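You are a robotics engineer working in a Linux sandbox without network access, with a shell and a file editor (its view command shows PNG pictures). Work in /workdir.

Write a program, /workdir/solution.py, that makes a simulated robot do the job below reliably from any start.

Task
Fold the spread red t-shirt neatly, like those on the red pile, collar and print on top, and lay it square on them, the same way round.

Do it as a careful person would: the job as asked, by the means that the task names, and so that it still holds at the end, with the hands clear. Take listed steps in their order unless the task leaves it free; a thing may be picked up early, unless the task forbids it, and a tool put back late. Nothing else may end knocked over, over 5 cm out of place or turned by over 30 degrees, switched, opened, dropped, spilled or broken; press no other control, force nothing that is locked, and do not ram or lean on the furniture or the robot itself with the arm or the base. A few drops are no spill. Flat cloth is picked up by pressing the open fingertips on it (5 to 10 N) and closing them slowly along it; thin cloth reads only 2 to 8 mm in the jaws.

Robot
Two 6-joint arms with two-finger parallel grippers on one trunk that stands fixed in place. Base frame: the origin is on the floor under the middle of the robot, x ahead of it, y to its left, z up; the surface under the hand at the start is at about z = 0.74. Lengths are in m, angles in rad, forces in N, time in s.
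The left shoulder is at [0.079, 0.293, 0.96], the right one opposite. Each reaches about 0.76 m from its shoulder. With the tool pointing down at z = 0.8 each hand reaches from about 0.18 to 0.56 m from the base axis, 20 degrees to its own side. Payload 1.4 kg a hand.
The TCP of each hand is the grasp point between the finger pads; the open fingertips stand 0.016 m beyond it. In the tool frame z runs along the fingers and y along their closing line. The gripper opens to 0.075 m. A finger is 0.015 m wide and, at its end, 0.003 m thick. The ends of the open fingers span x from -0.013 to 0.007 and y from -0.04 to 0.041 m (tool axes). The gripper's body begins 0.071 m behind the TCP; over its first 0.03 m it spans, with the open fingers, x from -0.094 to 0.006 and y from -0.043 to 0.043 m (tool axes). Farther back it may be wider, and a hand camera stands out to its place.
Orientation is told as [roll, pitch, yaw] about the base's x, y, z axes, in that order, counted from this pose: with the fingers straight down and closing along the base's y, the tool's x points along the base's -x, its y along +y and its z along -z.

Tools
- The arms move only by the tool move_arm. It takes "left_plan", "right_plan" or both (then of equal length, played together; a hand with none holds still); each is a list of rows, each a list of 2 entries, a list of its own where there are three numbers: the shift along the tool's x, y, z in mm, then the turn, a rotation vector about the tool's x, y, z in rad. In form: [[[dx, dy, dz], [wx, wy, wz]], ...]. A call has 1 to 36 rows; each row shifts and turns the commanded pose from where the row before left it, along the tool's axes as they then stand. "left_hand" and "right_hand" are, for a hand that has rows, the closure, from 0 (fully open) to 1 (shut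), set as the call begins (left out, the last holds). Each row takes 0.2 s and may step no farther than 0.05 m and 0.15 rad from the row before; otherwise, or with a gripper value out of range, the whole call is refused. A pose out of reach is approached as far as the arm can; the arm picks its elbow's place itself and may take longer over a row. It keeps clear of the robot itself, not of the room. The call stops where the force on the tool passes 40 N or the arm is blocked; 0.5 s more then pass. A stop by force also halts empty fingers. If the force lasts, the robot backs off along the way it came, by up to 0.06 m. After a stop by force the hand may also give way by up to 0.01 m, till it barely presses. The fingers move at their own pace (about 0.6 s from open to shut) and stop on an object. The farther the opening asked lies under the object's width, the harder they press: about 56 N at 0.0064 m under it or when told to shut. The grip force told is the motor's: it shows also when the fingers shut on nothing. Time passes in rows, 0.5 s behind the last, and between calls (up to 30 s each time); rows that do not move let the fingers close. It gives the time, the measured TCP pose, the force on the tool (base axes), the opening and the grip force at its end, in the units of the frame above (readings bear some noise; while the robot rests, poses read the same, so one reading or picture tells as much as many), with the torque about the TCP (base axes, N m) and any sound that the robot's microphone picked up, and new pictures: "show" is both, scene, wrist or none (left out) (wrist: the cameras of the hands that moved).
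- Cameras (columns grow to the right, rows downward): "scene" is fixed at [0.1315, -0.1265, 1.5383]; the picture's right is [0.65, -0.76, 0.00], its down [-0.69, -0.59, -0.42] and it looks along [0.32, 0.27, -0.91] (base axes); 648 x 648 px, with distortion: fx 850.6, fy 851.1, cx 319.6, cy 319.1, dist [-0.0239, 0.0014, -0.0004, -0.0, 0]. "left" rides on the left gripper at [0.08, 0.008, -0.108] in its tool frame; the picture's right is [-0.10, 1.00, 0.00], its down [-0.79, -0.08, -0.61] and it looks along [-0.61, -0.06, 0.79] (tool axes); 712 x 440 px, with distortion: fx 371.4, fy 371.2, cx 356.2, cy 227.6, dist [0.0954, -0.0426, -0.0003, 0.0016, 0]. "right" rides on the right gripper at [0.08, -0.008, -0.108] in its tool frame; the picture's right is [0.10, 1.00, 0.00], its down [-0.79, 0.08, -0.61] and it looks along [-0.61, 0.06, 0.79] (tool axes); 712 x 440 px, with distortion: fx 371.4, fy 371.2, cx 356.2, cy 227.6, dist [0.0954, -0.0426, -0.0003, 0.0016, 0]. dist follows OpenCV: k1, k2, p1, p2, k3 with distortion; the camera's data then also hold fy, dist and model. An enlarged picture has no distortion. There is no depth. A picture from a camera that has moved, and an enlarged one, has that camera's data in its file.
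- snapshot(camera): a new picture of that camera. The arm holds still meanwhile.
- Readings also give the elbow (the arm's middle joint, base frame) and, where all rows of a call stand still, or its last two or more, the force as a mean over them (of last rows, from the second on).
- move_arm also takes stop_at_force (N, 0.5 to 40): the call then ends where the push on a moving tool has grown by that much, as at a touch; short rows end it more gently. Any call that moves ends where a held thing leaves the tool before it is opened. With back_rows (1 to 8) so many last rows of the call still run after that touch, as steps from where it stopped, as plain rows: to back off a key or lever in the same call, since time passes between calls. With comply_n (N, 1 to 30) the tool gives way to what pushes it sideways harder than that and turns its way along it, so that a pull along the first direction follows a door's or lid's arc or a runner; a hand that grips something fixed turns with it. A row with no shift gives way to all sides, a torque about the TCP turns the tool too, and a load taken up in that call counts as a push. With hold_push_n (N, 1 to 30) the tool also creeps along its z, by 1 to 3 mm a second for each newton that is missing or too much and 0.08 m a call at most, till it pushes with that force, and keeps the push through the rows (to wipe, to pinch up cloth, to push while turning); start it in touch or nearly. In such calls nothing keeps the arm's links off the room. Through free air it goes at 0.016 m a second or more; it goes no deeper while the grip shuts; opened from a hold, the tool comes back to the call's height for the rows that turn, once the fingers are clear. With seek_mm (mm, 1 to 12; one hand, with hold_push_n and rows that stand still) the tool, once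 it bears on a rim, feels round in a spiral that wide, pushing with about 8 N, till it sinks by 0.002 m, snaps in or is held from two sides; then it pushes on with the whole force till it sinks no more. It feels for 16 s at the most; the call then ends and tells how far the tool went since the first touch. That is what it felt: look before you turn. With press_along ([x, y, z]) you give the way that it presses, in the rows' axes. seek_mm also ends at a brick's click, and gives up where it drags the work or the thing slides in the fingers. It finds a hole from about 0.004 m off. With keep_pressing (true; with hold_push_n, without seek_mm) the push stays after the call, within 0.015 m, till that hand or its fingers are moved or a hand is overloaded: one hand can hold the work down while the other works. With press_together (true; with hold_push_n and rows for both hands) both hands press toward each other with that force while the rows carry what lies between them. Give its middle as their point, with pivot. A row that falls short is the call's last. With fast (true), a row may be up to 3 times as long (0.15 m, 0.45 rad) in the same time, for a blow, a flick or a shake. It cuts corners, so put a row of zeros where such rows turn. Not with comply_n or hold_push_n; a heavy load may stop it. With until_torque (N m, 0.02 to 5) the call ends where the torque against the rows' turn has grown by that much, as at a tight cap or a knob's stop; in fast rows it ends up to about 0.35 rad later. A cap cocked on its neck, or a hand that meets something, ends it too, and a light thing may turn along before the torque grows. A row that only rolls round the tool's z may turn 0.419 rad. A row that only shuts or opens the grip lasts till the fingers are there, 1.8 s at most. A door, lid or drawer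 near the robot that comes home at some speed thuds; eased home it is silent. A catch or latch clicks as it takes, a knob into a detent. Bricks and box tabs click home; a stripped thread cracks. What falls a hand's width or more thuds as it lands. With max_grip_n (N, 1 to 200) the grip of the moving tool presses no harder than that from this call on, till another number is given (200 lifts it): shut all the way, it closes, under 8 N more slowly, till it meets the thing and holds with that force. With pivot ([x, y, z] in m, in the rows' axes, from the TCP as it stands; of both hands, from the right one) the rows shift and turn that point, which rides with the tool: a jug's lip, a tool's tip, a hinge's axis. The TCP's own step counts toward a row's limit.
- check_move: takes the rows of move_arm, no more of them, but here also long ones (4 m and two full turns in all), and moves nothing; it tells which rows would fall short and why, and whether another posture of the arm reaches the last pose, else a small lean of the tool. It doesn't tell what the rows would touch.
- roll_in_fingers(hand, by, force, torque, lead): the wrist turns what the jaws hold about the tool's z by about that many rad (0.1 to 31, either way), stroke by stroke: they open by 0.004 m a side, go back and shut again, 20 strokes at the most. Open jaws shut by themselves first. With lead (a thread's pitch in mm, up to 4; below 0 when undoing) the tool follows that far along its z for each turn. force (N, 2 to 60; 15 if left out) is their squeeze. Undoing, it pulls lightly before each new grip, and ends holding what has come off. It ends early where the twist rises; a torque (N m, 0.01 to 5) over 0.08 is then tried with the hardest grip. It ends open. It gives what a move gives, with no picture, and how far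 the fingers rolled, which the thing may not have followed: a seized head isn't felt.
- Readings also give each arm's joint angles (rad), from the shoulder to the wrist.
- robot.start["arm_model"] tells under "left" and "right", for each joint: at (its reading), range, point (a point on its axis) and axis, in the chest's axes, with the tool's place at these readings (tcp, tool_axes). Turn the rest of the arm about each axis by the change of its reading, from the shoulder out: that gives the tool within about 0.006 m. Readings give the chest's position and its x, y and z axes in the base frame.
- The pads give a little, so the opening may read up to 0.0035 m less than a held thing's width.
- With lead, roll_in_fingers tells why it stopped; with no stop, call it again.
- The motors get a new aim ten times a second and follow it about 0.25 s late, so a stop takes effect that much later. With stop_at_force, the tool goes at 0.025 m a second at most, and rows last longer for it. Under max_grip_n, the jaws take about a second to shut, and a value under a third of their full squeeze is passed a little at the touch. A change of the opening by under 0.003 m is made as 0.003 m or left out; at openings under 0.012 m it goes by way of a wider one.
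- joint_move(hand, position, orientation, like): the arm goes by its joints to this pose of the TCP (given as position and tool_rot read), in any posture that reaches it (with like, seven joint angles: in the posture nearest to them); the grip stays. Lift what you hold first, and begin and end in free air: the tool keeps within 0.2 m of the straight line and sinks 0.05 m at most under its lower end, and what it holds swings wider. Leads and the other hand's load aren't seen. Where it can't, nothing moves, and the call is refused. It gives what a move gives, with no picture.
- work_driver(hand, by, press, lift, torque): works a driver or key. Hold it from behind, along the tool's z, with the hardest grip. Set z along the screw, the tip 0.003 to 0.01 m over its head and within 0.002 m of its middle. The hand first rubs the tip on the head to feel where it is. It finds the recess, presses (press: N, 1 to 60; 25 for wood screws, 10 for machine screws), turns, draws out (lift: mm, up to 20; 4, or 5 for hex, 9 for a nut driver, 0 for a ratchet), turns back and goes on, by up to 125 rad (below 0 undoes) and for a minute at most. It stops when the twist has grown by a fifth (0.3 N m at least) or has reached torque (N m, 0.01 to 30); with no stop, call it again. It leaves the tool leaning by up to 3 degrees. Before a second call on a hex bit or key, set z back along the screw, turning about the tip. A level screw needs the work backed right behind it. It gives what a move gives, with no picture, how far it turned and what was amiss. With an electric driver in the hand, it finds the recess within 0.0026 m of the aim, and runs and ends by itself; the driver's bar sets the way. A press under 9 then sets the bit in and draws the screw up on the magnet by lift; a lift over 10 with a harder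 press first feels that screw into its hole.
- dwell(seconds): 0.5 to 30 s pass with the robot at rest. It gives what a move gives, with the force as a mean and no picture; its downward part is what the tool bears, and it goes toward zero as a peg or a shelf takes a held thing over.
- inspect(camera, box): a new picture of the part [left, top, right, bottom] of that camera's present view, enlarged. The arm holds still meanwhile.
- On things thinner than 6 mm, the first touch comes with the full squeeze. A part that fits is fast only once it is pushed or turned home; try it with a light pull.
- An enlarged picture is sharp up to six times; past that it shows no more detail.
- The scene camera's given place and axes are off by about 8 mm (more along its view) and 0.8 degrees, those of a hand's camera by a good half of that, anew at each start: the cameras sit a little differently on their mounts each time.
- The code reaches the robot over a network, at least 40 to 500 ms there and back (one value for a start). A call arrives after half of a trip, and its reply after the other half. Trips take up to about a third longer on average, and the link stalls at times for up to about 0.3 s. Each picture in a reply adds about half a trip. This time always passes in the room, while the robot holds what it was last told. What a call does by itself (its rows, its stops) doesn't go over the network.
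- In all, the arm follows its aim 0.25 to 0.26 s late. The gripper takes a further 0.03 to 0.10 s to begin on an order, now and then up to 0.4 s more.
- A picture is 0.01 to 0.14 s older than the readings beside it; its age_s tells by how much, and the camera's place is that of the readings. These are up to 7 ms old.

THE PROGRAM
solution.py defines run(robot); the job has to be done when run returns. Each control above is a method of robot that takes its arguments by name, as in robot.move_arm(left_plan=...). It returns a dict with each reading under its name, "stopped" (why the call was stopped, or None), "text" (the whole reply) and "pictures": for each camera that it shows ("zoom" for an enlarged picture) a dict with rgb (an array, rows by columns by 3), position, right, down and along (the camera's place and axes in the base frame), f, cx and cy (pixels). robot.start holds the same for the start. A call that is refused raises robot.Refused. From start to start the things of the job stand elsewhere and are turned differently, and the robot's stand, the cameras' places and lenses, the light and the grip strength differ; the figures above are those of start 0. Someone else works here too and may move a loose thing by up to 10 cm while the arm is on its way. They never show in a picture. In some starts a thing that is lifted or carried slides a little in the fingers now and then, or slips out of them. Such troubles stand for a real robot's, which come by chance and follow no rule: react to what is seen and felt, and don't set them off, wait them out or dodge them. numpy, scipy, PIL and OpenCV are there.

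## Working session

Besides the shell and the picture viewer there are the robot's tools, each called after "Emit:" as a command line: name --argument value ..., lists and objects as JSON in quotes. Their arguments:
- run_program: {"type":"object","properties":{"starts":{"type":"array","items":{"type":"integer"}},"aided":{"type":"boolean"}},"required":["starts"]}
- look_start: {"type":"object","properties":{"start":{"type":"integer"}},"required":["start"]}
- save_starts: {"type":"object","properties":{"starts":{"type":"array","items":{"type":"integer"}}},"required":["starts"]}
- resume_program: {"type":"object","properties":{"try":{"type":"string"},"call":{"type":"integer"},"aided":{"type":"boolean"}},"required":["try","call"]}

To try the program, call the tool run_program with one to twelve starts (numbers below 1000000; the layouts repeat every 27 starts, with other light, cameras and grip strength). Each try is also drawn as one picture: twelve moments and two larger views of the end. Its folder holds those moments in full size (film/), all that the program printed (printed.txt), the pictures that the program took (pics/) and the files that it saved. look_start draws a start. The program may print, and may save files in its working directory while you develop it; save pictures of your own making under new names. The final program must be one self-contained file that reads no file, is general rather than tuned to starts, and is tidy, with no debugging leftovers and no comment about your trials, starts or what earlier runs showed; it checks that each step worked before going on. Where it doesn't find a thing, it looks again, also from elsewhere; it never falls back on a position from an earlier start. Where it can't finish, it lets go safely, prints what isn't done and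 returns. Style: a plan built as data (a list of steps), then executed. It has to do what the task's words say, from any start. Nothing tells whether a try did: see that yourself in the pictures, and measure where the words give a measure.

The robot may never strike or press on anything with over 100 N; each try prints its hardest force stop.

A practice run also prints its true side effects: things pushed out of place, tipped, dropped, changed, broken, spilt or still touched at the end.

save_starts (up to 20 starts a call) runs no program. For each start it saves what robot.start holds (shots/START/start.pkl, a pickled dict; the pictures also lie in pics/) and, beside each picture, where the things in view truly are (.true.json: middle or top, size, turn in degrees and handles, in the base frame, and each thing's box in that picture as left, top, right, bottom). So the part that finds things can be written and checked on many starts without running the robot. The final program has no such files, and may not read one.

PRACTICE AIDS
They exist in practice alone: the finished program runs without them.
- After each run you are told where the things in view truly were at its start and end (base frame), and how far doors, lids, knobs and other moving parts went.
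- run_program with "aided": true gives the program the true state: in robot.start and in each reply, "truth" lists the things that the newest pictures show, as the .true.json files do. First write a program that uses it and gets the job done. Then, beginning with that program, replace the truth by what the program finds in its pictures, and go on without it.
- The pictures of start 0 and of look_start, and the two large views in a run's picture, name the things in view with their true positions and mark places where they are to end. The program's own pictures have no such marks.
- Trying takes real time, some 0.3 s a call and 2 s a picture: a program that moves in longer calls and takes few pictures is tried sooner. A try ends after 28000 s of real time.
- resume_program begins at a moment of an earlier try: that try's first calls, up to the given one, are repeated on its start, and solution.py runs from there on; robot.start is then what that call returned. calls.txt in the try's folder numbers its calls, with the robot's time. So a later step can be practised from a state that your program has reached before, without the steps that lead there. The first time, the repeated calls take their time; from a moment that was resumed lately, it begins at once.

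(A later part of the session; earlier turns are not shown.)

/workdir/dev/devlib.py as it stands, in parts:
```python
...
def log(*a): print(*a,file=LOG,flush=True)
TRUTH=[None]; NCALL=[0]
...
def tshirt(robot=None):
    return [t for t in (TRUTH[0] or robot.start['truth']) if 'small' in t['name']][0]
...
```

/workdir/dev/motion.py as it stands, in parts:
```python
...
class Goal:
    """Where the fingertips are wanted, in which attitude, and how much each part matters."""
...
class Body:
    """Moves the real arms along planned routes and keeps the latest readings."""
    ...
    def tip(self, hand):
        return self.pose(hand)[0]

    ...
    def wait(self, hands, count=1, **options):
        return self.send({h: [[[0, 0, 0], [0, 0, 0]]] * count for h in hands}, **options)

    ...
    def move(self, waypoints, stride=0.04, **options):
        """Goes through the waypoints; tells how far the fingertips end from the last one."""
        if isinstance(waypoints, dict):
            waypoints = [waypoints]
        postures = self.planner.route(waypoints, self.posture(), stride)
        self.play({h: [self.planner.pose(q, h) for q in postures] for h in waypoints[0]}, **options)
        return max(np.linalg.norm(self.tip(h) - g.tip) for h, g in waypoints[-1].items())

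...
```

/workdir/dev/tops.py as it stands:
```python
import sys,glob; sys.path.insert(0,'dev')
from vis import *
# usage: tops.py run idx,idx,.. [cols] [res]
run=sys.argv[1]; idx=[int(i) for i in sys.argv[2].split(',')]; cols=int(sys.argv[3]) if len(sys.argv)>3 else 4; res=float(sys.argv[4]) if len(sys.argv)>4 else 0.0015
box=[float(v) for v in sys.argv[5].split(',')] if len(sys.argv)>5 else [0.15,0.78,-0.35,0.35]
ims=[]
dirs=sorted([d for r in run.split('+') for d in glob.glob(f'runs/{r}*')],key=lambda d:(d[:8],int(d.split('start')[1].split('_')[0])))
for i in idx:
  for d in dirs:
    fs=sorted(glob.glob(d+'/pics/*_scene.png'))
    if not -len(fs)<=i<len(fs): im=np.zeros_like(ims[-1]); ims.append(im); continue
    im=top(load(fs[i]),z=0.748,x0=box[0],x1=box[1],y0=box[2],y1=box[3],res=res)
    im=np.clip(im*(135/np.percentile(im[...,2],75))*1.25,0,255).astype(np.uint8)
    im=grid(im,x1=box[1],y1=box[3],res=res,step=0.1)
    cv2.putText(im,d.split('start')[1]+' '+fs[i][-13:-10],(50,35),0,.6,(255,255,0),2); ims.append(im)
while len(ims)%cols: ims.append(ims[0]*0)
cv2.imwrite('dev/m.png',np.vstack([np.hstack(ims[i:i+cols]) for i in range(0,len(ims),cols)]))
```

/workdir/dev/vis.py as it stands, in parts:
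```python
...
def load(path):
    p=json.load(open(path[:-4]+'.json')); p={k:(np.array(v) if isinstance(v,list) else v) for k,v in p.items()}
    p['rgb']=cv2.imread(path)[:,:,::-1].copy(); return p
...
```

View /workdir/start0/pics/000_scene.png

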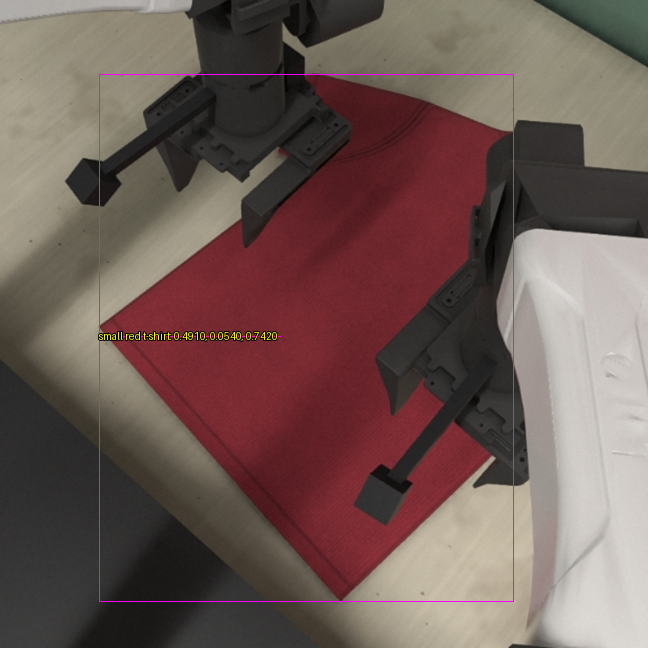

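```bash
cd /workdir && ls runs/010_start164 runs/010_start164/pics runs/010_start164/film && cat runs/010_start164/calls.txt && cat shots/2/pics/000_right.true.json | head -100; python3 dev/tops.py 010 1,2,3 6 0.002
```

```text
runs/010_start164:
calls.txt
film
film.png
log.txt
pics
printed.txt
solution.py

runs/010_start164/film:
00_0s.png
01_13s.png
02_20s.png
03_30s.png
04_40s.png
05_47s.png
06_57s.png
07_63s.png
08_76s.png
09_87s.png
10_93s.png
11_99s.png

runs/010_start164/pics:
000_left.json
000_left.png
000_right.json
000_right.png
000_scene.json
000_scene.png
005_left.json
005_left.png
005_right.json
005_right.png
006_left.json
006_left.png
006_right.json
006_right.png
007_left.json
007_left.png
007_right.json
007_right.png
010_left.json
010_left.png
010_right.json
010_right.png
011_scene.json
011_scene.png
023_scene.json
023_scene.png
026_left.json
026_left.png
026_right.json
026_right.png
028_left.json
028_left.png
028_right.json
028_right.png
029_left.json
029_left.png
029_right.json
029_right.png
029_scene.json
029_scene.png
030_left.json
030_left.png
030_right.json
030_right.png
033_left.json
033_left.png
033_right.json
033_right.png
034_scene.json
034_scene.png
037_right.json
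037_right.png
039_right.json
039_right.png
040_scene.json
040_scene.png
041_left.json
041_left.png
044_right.json
044_right.png
044_scene.json
044_scene.png
045_right.json
045_right.png
048_right.json
048_right.png
049_scene.json
049_scene.png
1 4.3 s move_arm
2 5.2 s move_arm
3 6.1 s move_arm
4 8.0 s move_arm
5 9.6 s move_arm
6 13.5 s move_arm
7 14.9 s move_arm
8 16.3 s move_arm
9 20.0 s move_arm
10 25.2 s move_arm
11 26.1 s move_arm
12 27.0 s move_arm
13 28.9 s move_arm
14 30.4 s move_arm
15 33.6 s move_arm
16 34.9 s move_arm
17 36.2 s move_arm
18 40.0 s move_arm
19 44.1 s move_arm
20 45.0 s move_arm
21 46.8 s move_arm
22 48.5 s move_arm
23 51.6 s move_arm
24 56.9 s move_arm
25 58.3 s move_arm
26 59.6 s move_arm
27 63.4 s move_arm
28 67.4 s move_arm
29 68.3 s move_arm
30 70.2 s move_arm
31 72.3 s move_arm
32 75.8 s move_arm
33 78.4 s move_arm
34 81.0 s move_arm
35 86.7 s move_arm
36 92.8 s move_arm
37 94.2 s move_arm
38 95.5 s move_arm
39 99.2 s move_arm
{"time_s": 0.0, "things": [{"name": "small red t-shirt", "centre": [0.49, 0.011, 0.742], "corners": [[0.242, -0.186, 0.742], [0.633, -0.255, 0.743], [0.6, 0.293, 0.743], [0.22, 0.178, 0.743]], "top_z": 0.747, "own_corners": [[0.242, -0.186, 0.742], [0.22, 0.178, 0.743], [0.6, 0.293, 0.743], [0.633, -0.255, 0.743]], "lies_open": 1.0, "neck": [0.714, 0.025, 0.742], "box": [248, -6, 733, 355]}, {"name": "folded red t-shirt", "centre": [0.332, -0.461, 0.771], "size": [0.215, 0.244, 0.021], "yaw": -89.0, "tilt": 0, "foot_top_z": [0.761, 0.781], "box": [-18, 53, 61, 194]}, {"name": "folded red t-shirt", "centre": [0.329, -0.458, 0.75], "size": [0.215, 0.244, 0.021], "yaw": -91.0, "tilt": 0, "foot_top_z": [0.738, 0.762], "box": [-17, -5, 76, 177]}]}
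```

View /workdir/dev/m.png

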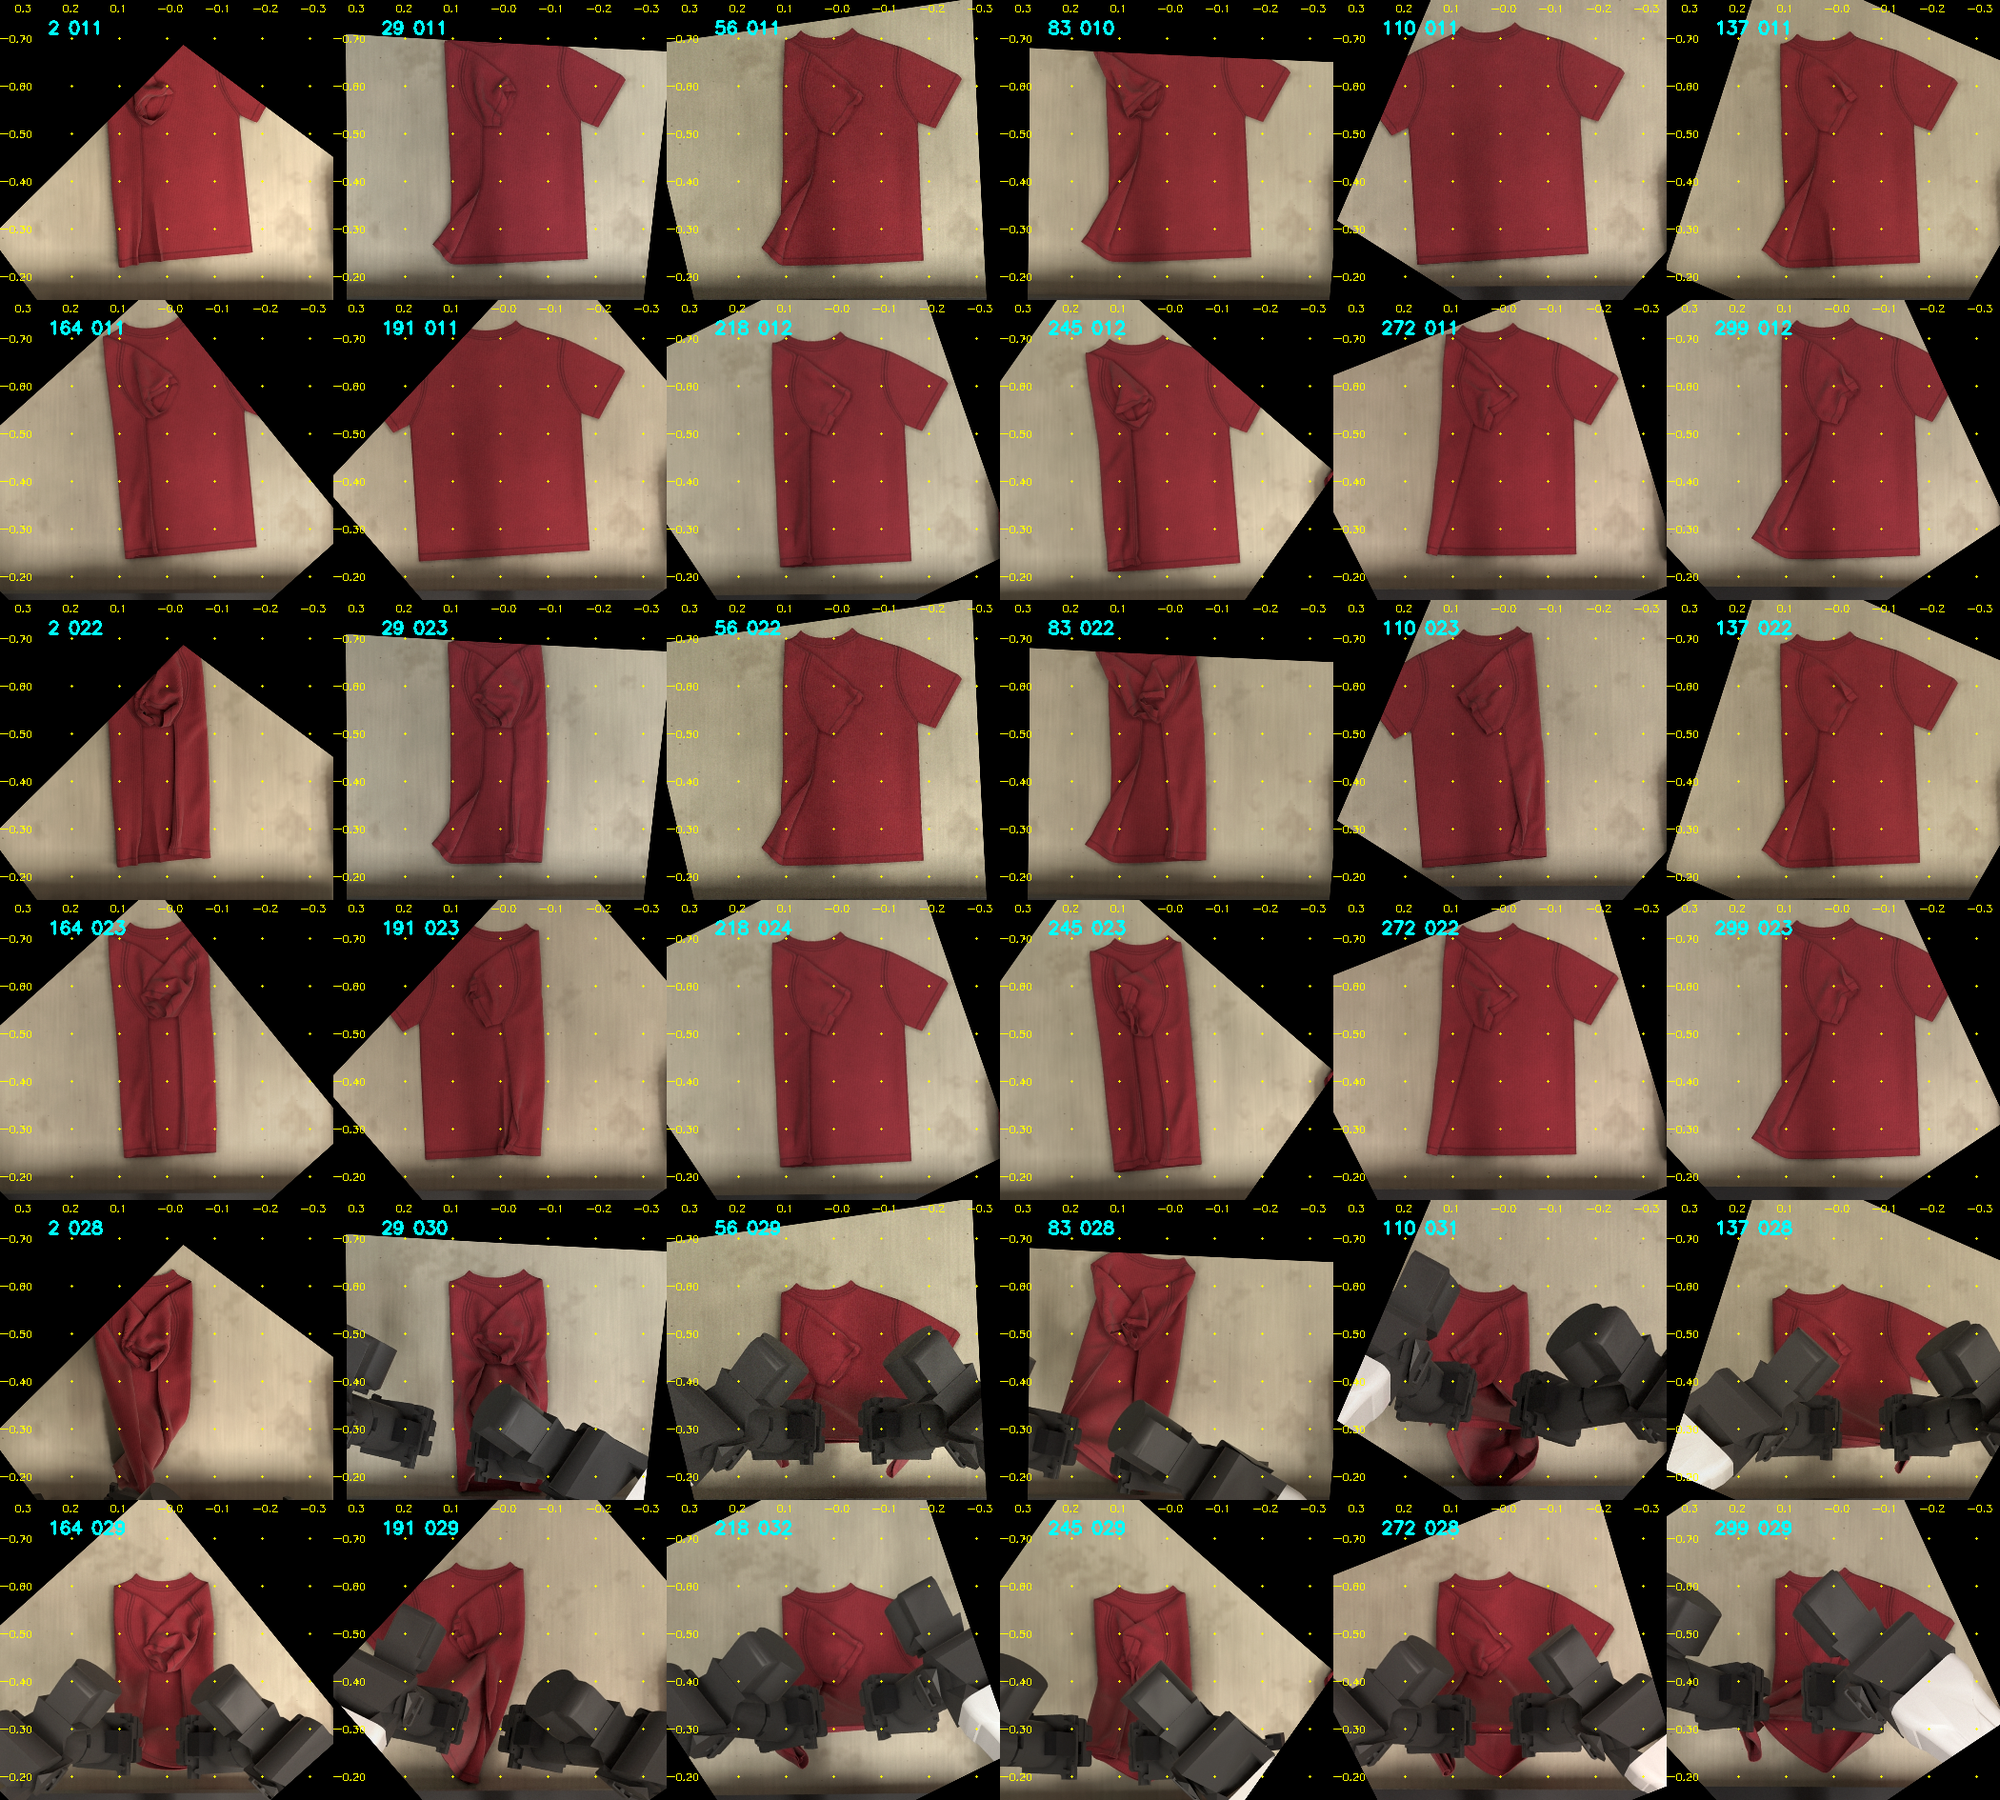

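View /workdir/runs/010_start164/film.png

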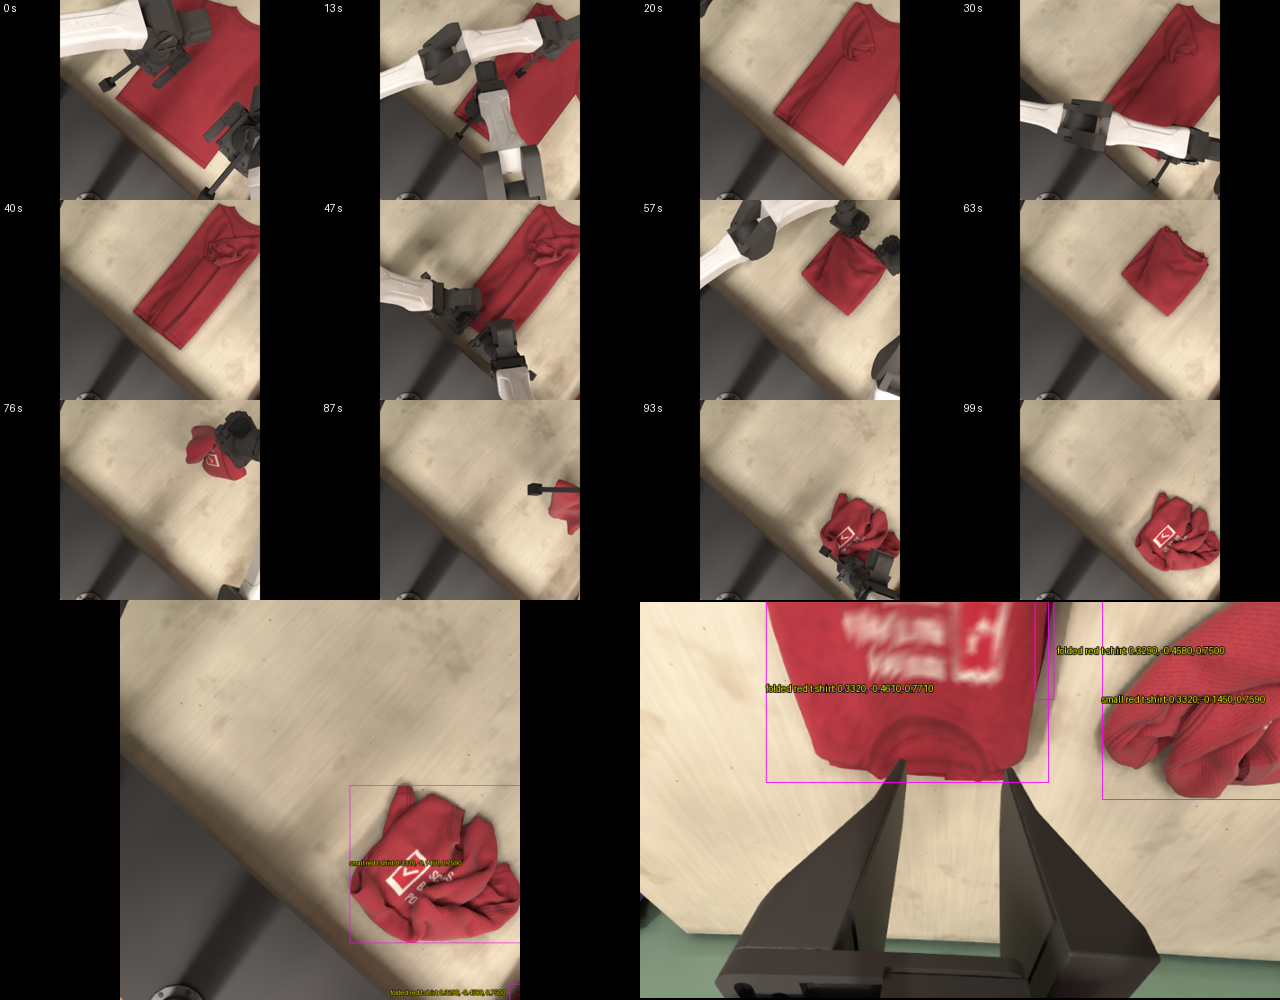

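```bash
cd /workdir && cat runs/010_start164/log.txt | cut -c1-260 | sed -n 28,45p; cat runs/010_start245/calls.txt | sed -n 24,30p; grep -n "small" runs/010_start245/log.txt | cut -c1-400; cat runs/010_start164/printed.txt; cat runs/010_start164/pics/034_scene.json
```

```text
#25 [58.3] n=2 {'left_hand': 0.6, 'right_hand': 0.6} l [0.581  0.0984 0.7692] a[-1.52  0.03  0.49] F[0.4, -0.5, 0.7] gap 0.03 gf 0.0 | r [ 0.5866 -0.0468  0.7686] a[ 1.58 -0.08  0.58] F[-1.6, -0.3, 1.0] gap 0.0296 gf 0.0
#26 [59.6] n=3 {'show': 'wrist'} l [0.5926 0.1003 0.8532] a[-1.49  0.11  0.5 ] F[-3.6, 1.1, -1.1] gap 0.03 gf 0.3 | r [ 0.5982 -0.0468  0.8505] a[ 1.56 -0.17  0.59] F[-2.1, -0.9, -1.2] gap 0.03 gf 0.0
#27 [63.4] n=14 {'show': 'scene'} l [0.3017 0.4199 0.9479] a[-0.01  0.02  0.1 ] F[0.8, 0.3, -0.1] gap 0.03 gf 0.0 | r [ 0.3023 -0.4186  0.9441] a[ 0.01 -0.02  0.09] F[-2.3, 1.7, -3.5] gap 0.03 gf 0.0
{'name': 'small red t-shirt', 'centre': [0.479, 0.017, 0.753], 'corners': [[0.373, -0.086, 0.758], [0.593, -0.077, 0.747], [0.588, 0.123, 0.744], [0.378, 0.119, 0.751]], 'top_z': 0.79, 'own_corners': [[0.591, -0.012, 0.744], [0.604, 0.054, 0.748], [0.48, -0.01
#28 [67.4] n=16 {'right_hand': 0.07} r [0.3829 0.0071 0.7735] a[ 1.61 -0.01  0.08] F[-0.1, 1.5, 2.8] gap 0.07 gf 0.0
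#29 [68.3] n=1 {} r [0.3795 0.008  0.7612] a[ 1.61 -0.    0.08] F[2.4, 0.8, 0.4] gap 0.07 gf 0.1
#30 [70.2] n=6 {'hold_push_n': 6, 'show': 'wrist'} r [0.3806 0.0094 0.7478] a[ 1.61 -0.01  0.08] F[-1.2, -2.3, 3.8] gap 0.0696 gf 0.1
#31 [72.3] n=4 {'hold_push_n': 6, 'show': 'wrist', 'right_hand': 1.0} r [0.4088 0.0134 0.7467] a[ 1.61 -0.02  0.08] F[-3.0, -1.7, 4.2] gap 0.006 gf 25.3
#32 [75.8] n=13 {'show': 'scene'} r [0.4891 0.0148 0.9871] a[ 1.58 -0.02  0.69] F[7.0, 3.3, 1.0] gap 0.006 gf 24.7
#33 [78.4] n=9 {'show': 'wrist'} l [0.3887 0.2202 0.8565] a[-0.98  0.02  0.48] F[-3.0, 1.2, 0.6] gap 0.03 gf 0.0
#34 [81.0] n=9 {} l [0.2994 0.4191 0.9494] a[-0.01  0.02  0.11] F[0.7, -0.6, 0.2] gap 0.03 gf 0.1
#35 [86.7] n=24 {'show': 'both'} r [ 0.4705 -0.1525  0.9948] a[-0.95  0.04  0.55] F[-1.8, -2.4, -2.0] gap 0.0048 gf 52.2
#36 [92.8] n=25 {'show': 'wrist'} r [ 0.2521 -0.1538  0.7585] a[-1.55 -0.01 -0.15] F[-0.6, 1.6, -0.9] gap 0.0048 gf 51.9
#37 [94.2] n=2 {'right_hand': 0.47} r [ 0.2487 -0.1545  0.7576] a[-1.56 -0.02 -0.15] F[1.1, 0.0, -1.8] gap 0.0396 gf 0.1
#38 [95.5] n=3 {'show': 'wrist'} r [ 0.236  -0.1599  0.8437] a[-1.56 -0.04 -0.14] F[-1.1, -1.7, -0.9] gap 0.0396 gf 0.0
#39 [99.2] n=14 {'show': 'scene'} l [0.3001 0.4202 0.9514] a[0.   0.03 0.1 ] F[-0.4, -1.7, 0.5] gap 0.03 gf 0.1 | r [ 0.3012 -0.4222  0.9397] a[-0.   -0.02  0.08] F[-3.5, 2.3, -3.4] gap 0.0396 gf 0.2
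{'name': 'small red t-shirt', 'centre': [0.332, -0.145, 0.759], 'corners': [[0.323, -0.264, 0.757], [0.435, -0.229, 0.749], [0.412, -0.016, 0.747], [0.236, -0.068, 0.783]], 'top_z': 0.809, 'own_corners': [[0.424, -0.029, 0.752], [0.418, -0.241, 0.742], [0.338,
24 62.3 s move_arm
25 63.6 s move_arm
26 65.1 s move_arm
27 69.0 s move_arm
28 73.0 s move_arm
29 73.9 s move_arm
30 75.7 s move_arm
10:{'name': 'small red t-shirt', 'centre': [0.489, -0.005, 0.745], 'corners': [[0.239, -0.173, 0.742], [0.628, -0.24, 0.742], [0.69, 0.144, 0.744], [0.226, 0.103, 0.758]], 'top_z': 0.786, 'own_corners': [[0.239, -0.173, 0.742], [0.237, 0.045, 0.748], [0.575, 0.034, 0.767], [0.628, -0.24, 0.742]], 'lies_open': 0.79, 'neck': [0.708, 0.04, 0.742]}
20:{'name': 'small red t-shirt', 'centre': [0.486, 0.023, 0.748], 'corners': [[0.238, -0.09, 0.742], [0.71, -0.054, 0.748], [0.693, 0.134, 0.744], [0.225, 0.091, 0.753]], 'top_z': 0.792, 'own_corners': [[0.236, -0.014, 0.757], [0.237, 0.026, 0.749], [0.577, 0.031, 0.756], [0.597, 0.039, 0.784]], 'lies_open': 0.51, 'neck': [0.707, 0.029, 0.742]}
31:{'name': 'small red t-shirt', 'centre': [0.481, 0.024, 0.753], 'corners': [[0.37, -0.069, 0.754], [0.59, -0.075, 0.747], [0.593, 0.127, 0.743], [0.381, 0.124, 0.747]], 'top_z': 0.782, 'own_corners': [[0.587, -0.027, 0.76], [0.605, 0.041, 0.745], [0.474, 0.028, 0.756], [0.505, 0.039, 0.762]], 'lies_open': 0.28, 'neck': [0.603, 0.021, 0.742]}
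44:{'name': 'small red t-shirt', 'centre': [0.327, -0.141, 0.759], 'corners': [[0.264, -0.252, 0.76], [0.459, -0.197, 0.765], [0.386, -0.021, 0.744], [0.219, -0.066, 0.779]], 'top_z': 0.8, 'own_corners': [[0.405, -0.059, 0.746], [0.409, -0.215, 0.742], [0.326, -0.14, 0.75], [0.353, -0.152, 0.746]], 'lies_open': 0.24, 'neck': [0.416, -0.128, 0.742]}
{"position": [0.2397, -0.0208, 1.5846], "right": [0.6696, -0.7427, 0.0], "down": [-0.7356, -0.6632, -0.1377], "along": [0.1023, 0.0922, -0.9905], "f": 850.6, "cx": 319.6, "cy": 319.1, "fy": 851.1, "dist": [-0.0239, 0.0014, -0.0004, -0.0, 0], "model": "radial", "age_s": 0.087}
```

```bash
cd /workdir && python3 dev/tops.py 010_start164+010_start245 2,4 2 0.001 0.15,0.75,-0.25,0.3
```

```text
(no output)
```

View /workdir/dev/m.png

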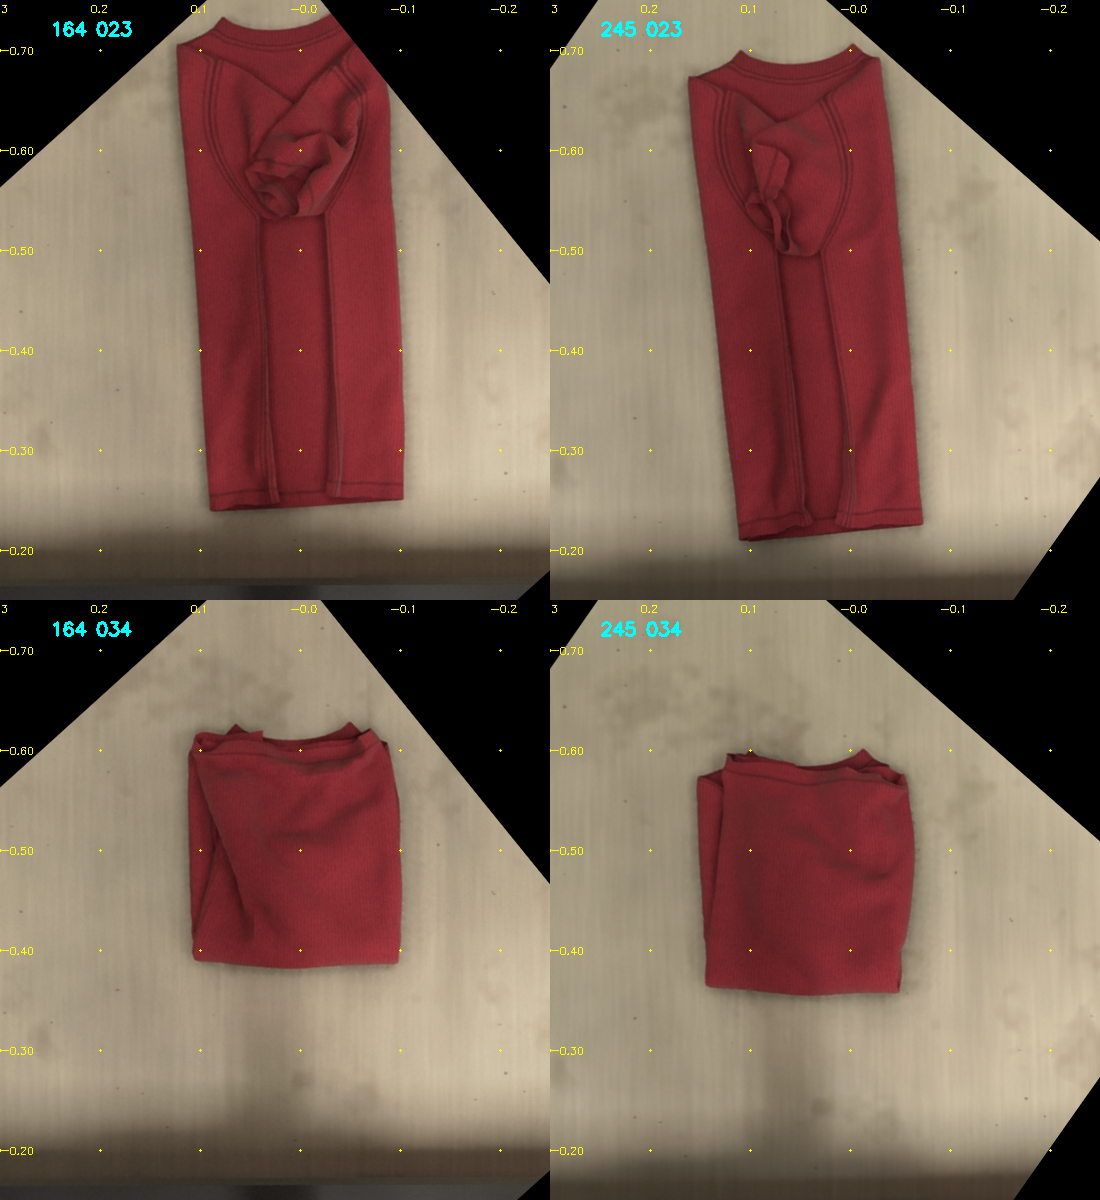

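```bash
cd /workdir && cat >> dev/devlib.py <<'EOF'
def devbody(robot):
    if 'arm_model' not in robot.start:
        log('no arm model in start; loading')
        robot.start['arm_model']=pickle.load(open('/workdir/shots/2/start.pkl','rb'))['arm_model']
    return Body(robot)
def things(): 
    for t in TRUTH[0] or []: log('   T',{k:v for k,v in t.items() if k not in('box','size')})
EOF
cat > dev/e7.py <<'EOF'
def run(robot):
    b=devbody(robot); log(list(robot.start))
    R=lambda p,yaw,tilt=0,care=(3,10,1),firm=1:{'right':Goal(p,yaw,0,tilt,care=care,firm=firm)}
    # pile push
    b.move([R([0.33,-0.6,0.88],-np.pi/2),R([0.33,-0.6,0.752],-np.pi/2)],gaps={'right':0.075},show='wrist'); things()
    b.move([R([0.33,-0.47,0.752],-np.pi/2)],stride=0.012,show='wrist'); things()
    b.move([R([0.33,-0.49,0.76],-np.pi/2),R([0.33,-0.49,0.92],-np.pi/2),R([0.33,-0.36,0.95],0)],show='wrist'); things()
    b.move([R([0.33,-0.22,0.9],np.pi/2),R([0.33,-0.22,0.752],np.pi/2)],show='wrist'); things()
    b.move([R([0.33,-0.345,0.752],np.pi/2)],stride=0.012,show='wrist'); things()
    b.move([R([0.33,-0.32,0.76],np.pi/2),R([0.33,-0.32,0.9],np.pi/2),R([0.33,-0.44,0.95],0)],show='wrist'); things()
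    # press and slide
    b.move([R([0.42,0.0,0.86],0.3,0.1),R([0.42,0.0,0.775],0.3,0.1)])
    b.wait(['right'],6,hold_push_n=3,show='wrist')
    z=b.tip('right')[2]
    b.move([R([0.32,-0.1,z],0.3,0.0)],stride=0.012,hold_push_n=3)
    b.move([R([0.32,-0.1,0.86],0.3),R([0.3,-0.3,0.93],0)],show='scene'); things()
    c=np.array(tshirt()['centre'])
    b.move([R([c[0],c[1],0.86],-1.2),R([c[0],c[1],0.785],-1.2)])
    b.wait(['right'],6,hold_push_n=3,show='wrist')
    z=b.tip('right')[2]
    b.move([R([c[0],c[1],z],0.35)],hold_push_n=3,show='both')
    b.move([R([c[0],c[1],z],1.94)],hold_push_n=3,show='both')
    b.move([R([c[0],c[1],0.87],1.94),R([0.3,-0.4,0.93],0)],show='scene'); things()
EOF
cat dev/motion.py dev/devlib.py dev/acts.py dev/e7.py > solution.py; python3 dev/mock.py 2 2>&1 | cut -c1-200 | tail -30
```

```text
   T {'name': 'small red t-shirt', 'centre': [0.49, 0.011, 0.742], 'corners': [[0.242, -0.186, 0.742], [0.633, -0.255, 0.743], [0.6, 0.293, 0.743], [0.22, 0.178, 0.743]], 'top_z': 0.747, 'own_corners'
   T {'name': 'folded red t-shirt', 'centre': [0.332, -0.461, 0.771], 'yaw': -89.0, 'tilt': 0, 'foot_top_z': [0.761, 0.781]}
   T {'name': 'folded red t-shirt', 'centre': [0.329, -0.458, 0.75], 'yaw': -91.0, 'tilt': 0, 'foot_top_z': [0.738, 0.762]}
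#4 [15.6] n=18 {'show': 'wrist'} r [ 0.3302 -0.2198  0.752 ] a[ 1.57 -0.    0.  ] F[0, 0, 0] gap 0.075 gf 0.0
   T {'name': 'small red t-shirt', 'centre': [0.49, 0.011, 0.742], 'corners': [[0.242, -0.186, 0.742], [0.633, -0.255, 0.743], [0.6, 0.293, 0.743], [0.22, 0.178, 0.743]], 'top_z': 0.747, 'own_corners'
   T {'name': 'folded red t-shirt', 'centre': [0.332, -0.461, 0.771], 'yaw': -89.0, 'tilt': 0, 'foot_top_z': [0.761, 0.781]}
   T {'name': 'folded red t-shirt', 'centre': [0.329, -0.458, 0.75], 'yaw': -91.0, 'tilt': 0, 'foot_top_z': [0.738, 0.762]}
#5 [18.4] n=11 {'show': 'wrist'} r [ 0.3304 -0.3448  0.752 ] a[ 1.57 -0.   -0.  ] F[0, 0, 0] gap 0.075 gf 0.0
   T {'name': 'small red t-shirt', 'centre': [0.49, 0.011, 0.742], 'corners': [[0.242, -0.186, 0.742], [0.633, -0.255, 0.743], [0.6, 0.293, 0.743], [0.22, 0.178, 0.743]], 'top_z': 0.747, 'own_corners'
   T {'name': 'folded red t-shirt', 'centre': [0.332, -0.461, 0.771], 'yaw': -89.0, 'tilt': 0, 'foot_top_z': [0.761, 0.781]}
   T {'name': 'folded red t-shirt', 'centre': [0.329, -0.458, 0.75], 'yaw': -91.0, 'tilt': 0, 'foot_top_z': [0.738, 0.762]}
#6 [22.8] n=19 {'show': 'wrist'} r [ 0.3304 -0.4399  0.9499] a[0. 0. 0.] F[0, 0, 0] gap 0.075 gf 0.0
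   T {'name': 'small red t-shirt', 'centre': [0.49, 0.011, 0.742], 'corners': [[0.242, -0.186, 0.742], [0.633, -0.255, 0.743], [0.6, 0.293, 0.743], [0.22, 0.178, 0.743]], 'top_z': 0.747, 'own_corners'
   T {'name': 'folded red t-shirt', 'centre': [0.332, -0.461, 0.771], 'yaw': -89.0, 'tilt': 0, 'foot_top_z': [0.761, 0.781]}
   T {'name': 'folded red t-shirt', 'centre': [0.329, -0.458, 0.75], 'yaw': -91.0, 'tilt': 0, 'foot_top_z': [0.738, 0.762]}
#7 [26.4] n=15 {} r [0.4198 0.0003 0.7752] a[0.3 0.  0.1] F[0, 0, 0] gap 0.075 gf 0.0
#8 [28.2] n=6 {'hold_push_n': 3, 'show': 'wrist'} r [0.4198 0.0003 0.7752] a[0.3 0.  0.1] F[0, 0, 0] gap 0.075 gf 0.0
#9 [31.2] n=12 {'hold_push_n': 3} r [ 0.3199 -0.1     0.7751] a[ 0.3 -0.  -0. ] F[0, 0, 0] gap 0.075 gf 0.0
#10 [33.6] n=9 {'show': 'scene'} r [ 0.3001 -0.3     0.93  ] a[-0.  0.  0.] F[0, 0, 0] gap 0.075 gf 0.0
   T {'name': 'small red t-shirt', 'centre': [0.49, 0.011, 0.742], 'corners': [[0.242, -0.186, 0.742], [0.633, -0.255, 0.743], [0.6, 0.293, 0.743], [0.22, 0.178, 0.743]], 'top_z': 0.747, 'own_corners'
   T {'name': 'folded red t-shirt', 'centre': [0.332, -0.461, 0.771], 'yaw': -89.0, 'tilt': 0, 'foot_top_z': [0.761, 0.781]}
   T {'name': 'folded red t-shirt', 'centre': [0.329, -0.458, 0.75], 'yaw': -91.0, 'tilt': 0, 'foot_top_z': [0.738, 0.762]}
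#11 [37.0] n=14 {} r [0.4901 0.011  0.7852] a[-1.2   0.   -0.02] F[0, 0, 0] gap 0.075 gf 0.0
#12 [38.8] n=6 {'hold_push_n': 3, 'show': 'wrist'} r [0.4901 0.011  0.7852] a[-1.2   0.   -0.02] F[0, 0, 0] gap 0.075 gf 0.0
#13 [42.4] n=15 {'show': 'both', 'hold_push_n': 3} r [0.4901 0.011  0.7852] a[0.35 0.   0.2 ] F[0, 0, 0] gap 0.075 gf 0.0
#14 [45.8] n=14 {'show': 'both', 'hold_push_n': 3} r [0.49   0.011  0.7851] a[ 1.92 -0.01  0.28] F[0, 0, 0] gap 0.075 gf 0.0
#15 [50.8] n=22 {'show': 'scene'} r [ 0.3  -0.4   0.93] a[ 0. -0. -0.] F[0, 0, 0] gap 0.075 gf 0.0
   T {'name': 'small red t-shirt', 'centre': [0.49, 0.011, 0.742], 'corners': [[0.242, -0.186, 0.742], [0.633, -0.255, 0.743], [0.6, 0.293, 0.743], [0.22, 0.178, 0.743]], 'top_z': 0.747, 'own_corners'
   T {'name': 'folded red t-shirt', 'centre': [0.332, -0.461, 0.771], 'yaw': -89.0, 'tilt': 0, 'foot_top_z': [0.761, 0.781]}
   T {'name': 'folded red t-shirt', 'centre': [0.329, -0.458, 0.75], 'yaw': -91.0, 'tilt': 0, 'foot_top_z': [0.738, 0.762]}
```

Emit:
resume_program --try "010_start245" --call 27 --aided true

```text
start 245: the program ran to its end; ended at 122 s after 15 calls; force stops 0; side effects: none; picture: runs/011_start245/film.png
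truly, at the start (base frame, m): small red t-shirt middle [0.49, 0.011, 0.742], its own corners (two of the hem, then the upper outer ends) [[0.242, -0.186, 0.742], [0.22, 0.178, 0.743], [0.6, 0.293, 0.743], [0.633, -0.255, 0.743]], the middle of its top edge [0.714, 0.025, 0.742], 100% lying open; folded red t-shirt middle [0.332, -0.461, 0.771], turned -89.0 degrees; folded red t-shirt middle [0.329, -0.458, 0.75], turned -91.0 degrees
truly, at the end (base frame, m): small red t-shirt middle [0.38, -0.061, 0.752], its own corners (two of the hem, then the upper outer ends) [[0.306, 0.032, 0.758], [0.264, -0.023, 0.744], [0.384, -0.067, 0.751], [0.351, -0.07, 0.756]], the middle of its top edge [0.272, -0.005, 0.742], 28% lying open; folded red t-shirt middle [0.335, -0.453, 0.771], turned -96.0 degrees; folded red t-shirt middle [0.331, -0.449, 0.75], turned -92.0 degrees
```

```bash
cd /workdir; cut -c1-230 runs/011_start245/log.txt | grep -v small; ls runs/011_start245/pics
```

```text
['stopped', 'text', 'time', 'left_position', 'left_tool_rot', 'left_force', 'left_moment', 'left_finger_gap', 'left_gripper_force', 'left_joint angles', 'left_elbow', 'right_position', 'right_tool_rot', 'right_force', 'right_momen
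#1 [73.4] n=18 {'show': 'wrist', 'right_hand': 0.0} r [ 0.3342 -0.604   0.7661] a[-1.56  0.02  0.01] F[0.4, 0.6, 0.8] gap 0.0748 gf 0.0
   T {'name': 'folded red t-shirt', 'centre': [0.332, -0.461, 0.771], 'yaw': -89.0, 'tilt': 0, 'foot_top_z': [0.761, 0.781]}
   T {'name': 'folded red t-shirt', 'centre': [0.329, -0.458, 0.75], 'yaw': -91.0, 'tilt': 0, 'foot_top_z': [0.738, 0.762]}
#2 [76.6] n=12 {'show': 'wrist'} r [ 0.3392 -0.4909  0.7632] a[-1.57  0.03  0.06] F[2.0, -5.4, 3.0] gap 0.0748 gf 0.0
   T {'name': 'folded red t-shirt', 'centre': [0.332, -0.434, 0.75], 'yaw': -92.0, 'tilt': 0, 'foot_top_z': [0.738, 0.762]}
   T {'name': 'folded red t-shirt', 'centre': [0.343, -0.384, 0.771], 'yaw': -90.0, 'tilt': 0, 'foot_top_z': [0.761, 0.781]}
#3 [81.3] n=19 {'show': 'wrist'} r [ 0.3343 -0.3612  0.9537] a[-0.01  0.    0.  ] F[5.2, -1.5, 1.8] gap 0.0748 gf 0.1
   T {'name': 'folded red t-shirt', 'centre': [0.342, -0.381, 0.771], 'yaw': -91.0, 'tilt': 0, 'foot_top_z': [0.761, 0.781]}
   T {'name': 'folded red t-shirt', 'centre': [0.332, -0.434, 0.75], 'yaw': -92.0, 'tilt': 0, 'foot_top_z': [0.738, 0.762]}
#4 [85.7] n=18 {'show': 'wrist'} r [ 0.3321 -0.2201  0.7632] a[ 1.57 -0.01  0.01] F[-2.2, -0.4, 2.0] gap 0.0748 gf 0.1
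   T {'name': 'folded red t-shirt', 'centre': [0.342, -0.381, 0.771], 'yaw': -91.0, 'tilt': 0, 'foot_top_z': [0.761, 0.781]}
   T {'name': 'folded red t-shirt', 'centre': [0.332, -0.434, 0.75], 'yaw': -92.0, 'tilt': 0, 'foot_top_z': [0.738, 0.762]}
#5 [88.7] n=11 {'show': 'wrist'} r [ 0.333  -0.3425  0.7589] a[ 1.57 -0.01  0.01] F[2.5, 2.3, -0.9] gap 0.0748 gf 0.1
   T {'name': 'folded red t-shirt', 'centre': [0.331, -0.449, 0.75], 'yaw': -92.0, 'tilt': 0, 'foot_top_z': [0.738, 0.762]}
   T {'name': 'folded red t-shirt', 'centre': [0.335, -0.453, 0.771], 'yaw': -96.0, 'tilt': 0, 'foot_top_z': [0.761, 0.781]}
#6 [93.3] n=19 {'show': 'wrist'} r [ 0.3303 -0.4394  0.957 ] a[ 0.01 -0.    0.01] F[-2.8, 2.3, -2.1] gap 0.0748 gf 0.1
   T {'name': 'folded red t-shirt', 'centre': [0.335, -0.453, 0.771], 'yaw': -96.0, 'tilt': 0, 'foot_top_z': [0.761, 0.781]}
   T {'name': 'folded red t-shirt', 'centre': [0.331, -0.449, 0.75], 'yaw': -92.0, 'tilt': 0, 'foot_top_z': [0.738, 0.762]}
#7 [97.2] n=15 {} r [0.4263 0.0027 0.7889] a[0.3  0.   0.12] F[-2.1, -0.4, 2.4] gap 0.0748 gf 0.1
#8 [99.0] n=6 {'hold_push_n': 3, 'show': 'wrist'} r [0.4263 0.0042 0.7712] a[0.3  0.   0.11] F[-3.7, -3.2, 1.9] gap 0.0748 gf 0.0
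#9 [102.4] n=13 {'hold_push_n': 3} r [ 0.3481 -0.0808  0.7495] a[0.31 0.02 0.11] F[3.0, 4.0, 6.6] gap 0.0748 gf 0.1
#10 [104.9] n=9 {'show': 'scene'} r [ 0.2865 -0.3077  0.9289] a[-0.01 -0.06 -0.11] F[1.9, -0.3, -0.6] gap 0.0748 gf 0.1
#11 [108.3] n=13 {} r [ 0.3834 -0.0722  0.7656] a[-1.21 -0.11  0.02] F[1.0, 0.3, 1.3] gap 0.0748 gf 0.1
#12 [110.1] n=6 {'hold_push_n': 3, 'show': 'wrist'} r [ 0.3835 -0.072   0.7517] a[-1.21 -0.1   0.01] F[-0.5, 0.3, 3.4] gap 0.0748 gf 0.0
#13 [113.5] n=13 {'show': 'both', 'hold_push_n': 3} r [ 0.4065 -0.0583  0.7502] a[0.33 0.   0.02] F[-3.6, -2.2, 6.0] gap 0.0748 gf 0.1
#14 [117.2] n=14 {'show': 'both', 'hold_push_n': 3} r [ 0.4031 -0.0486  0.7503] a[ 1.95 -0.    0.01] F[2.5, 3.7, 6.2] gap 0.0748 gf 0.1
#15 [122.1] n=20 {'show': 'scene'} r [ 0.3035 -0.4031  0.926 ] a[ 0.03 -0.03 -0.03] F[-3.6, 2.5, -1.0] gap 0.0748 gf 0.1
   T {'name': 'folded red t-shirt', 'centre': [0.335, -0.453, 0.771], 'yaw': -96.0, 'tilt': 0, 'foot_top_z': [0.761, 0.781]}
   T {'name': 'folded red t-shirt', 'centre': [0.331, -0.449, 0.75], 'yaw': -92.0, 'tilt': 0, 'foot_top_z': [0.738, 0.762]}
037_scene.json
037_scene.png
038_right.json
038_right.png
039_right.json
039_right.png
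041_right.json
041_right.png
042_right.json
042_right.png
044_right.json
044_right.png
045_right.json
045_right.png
048_right.json
048_right.png
051_scene.json
051_scene.png
053_right.json
053_right.png
054_right.json
054_right.png
054_scene.json
054_scene.png
055_right.json
055_right.png
055_scene.json
055_scene.png
056_scene.json
056_scene.png
```

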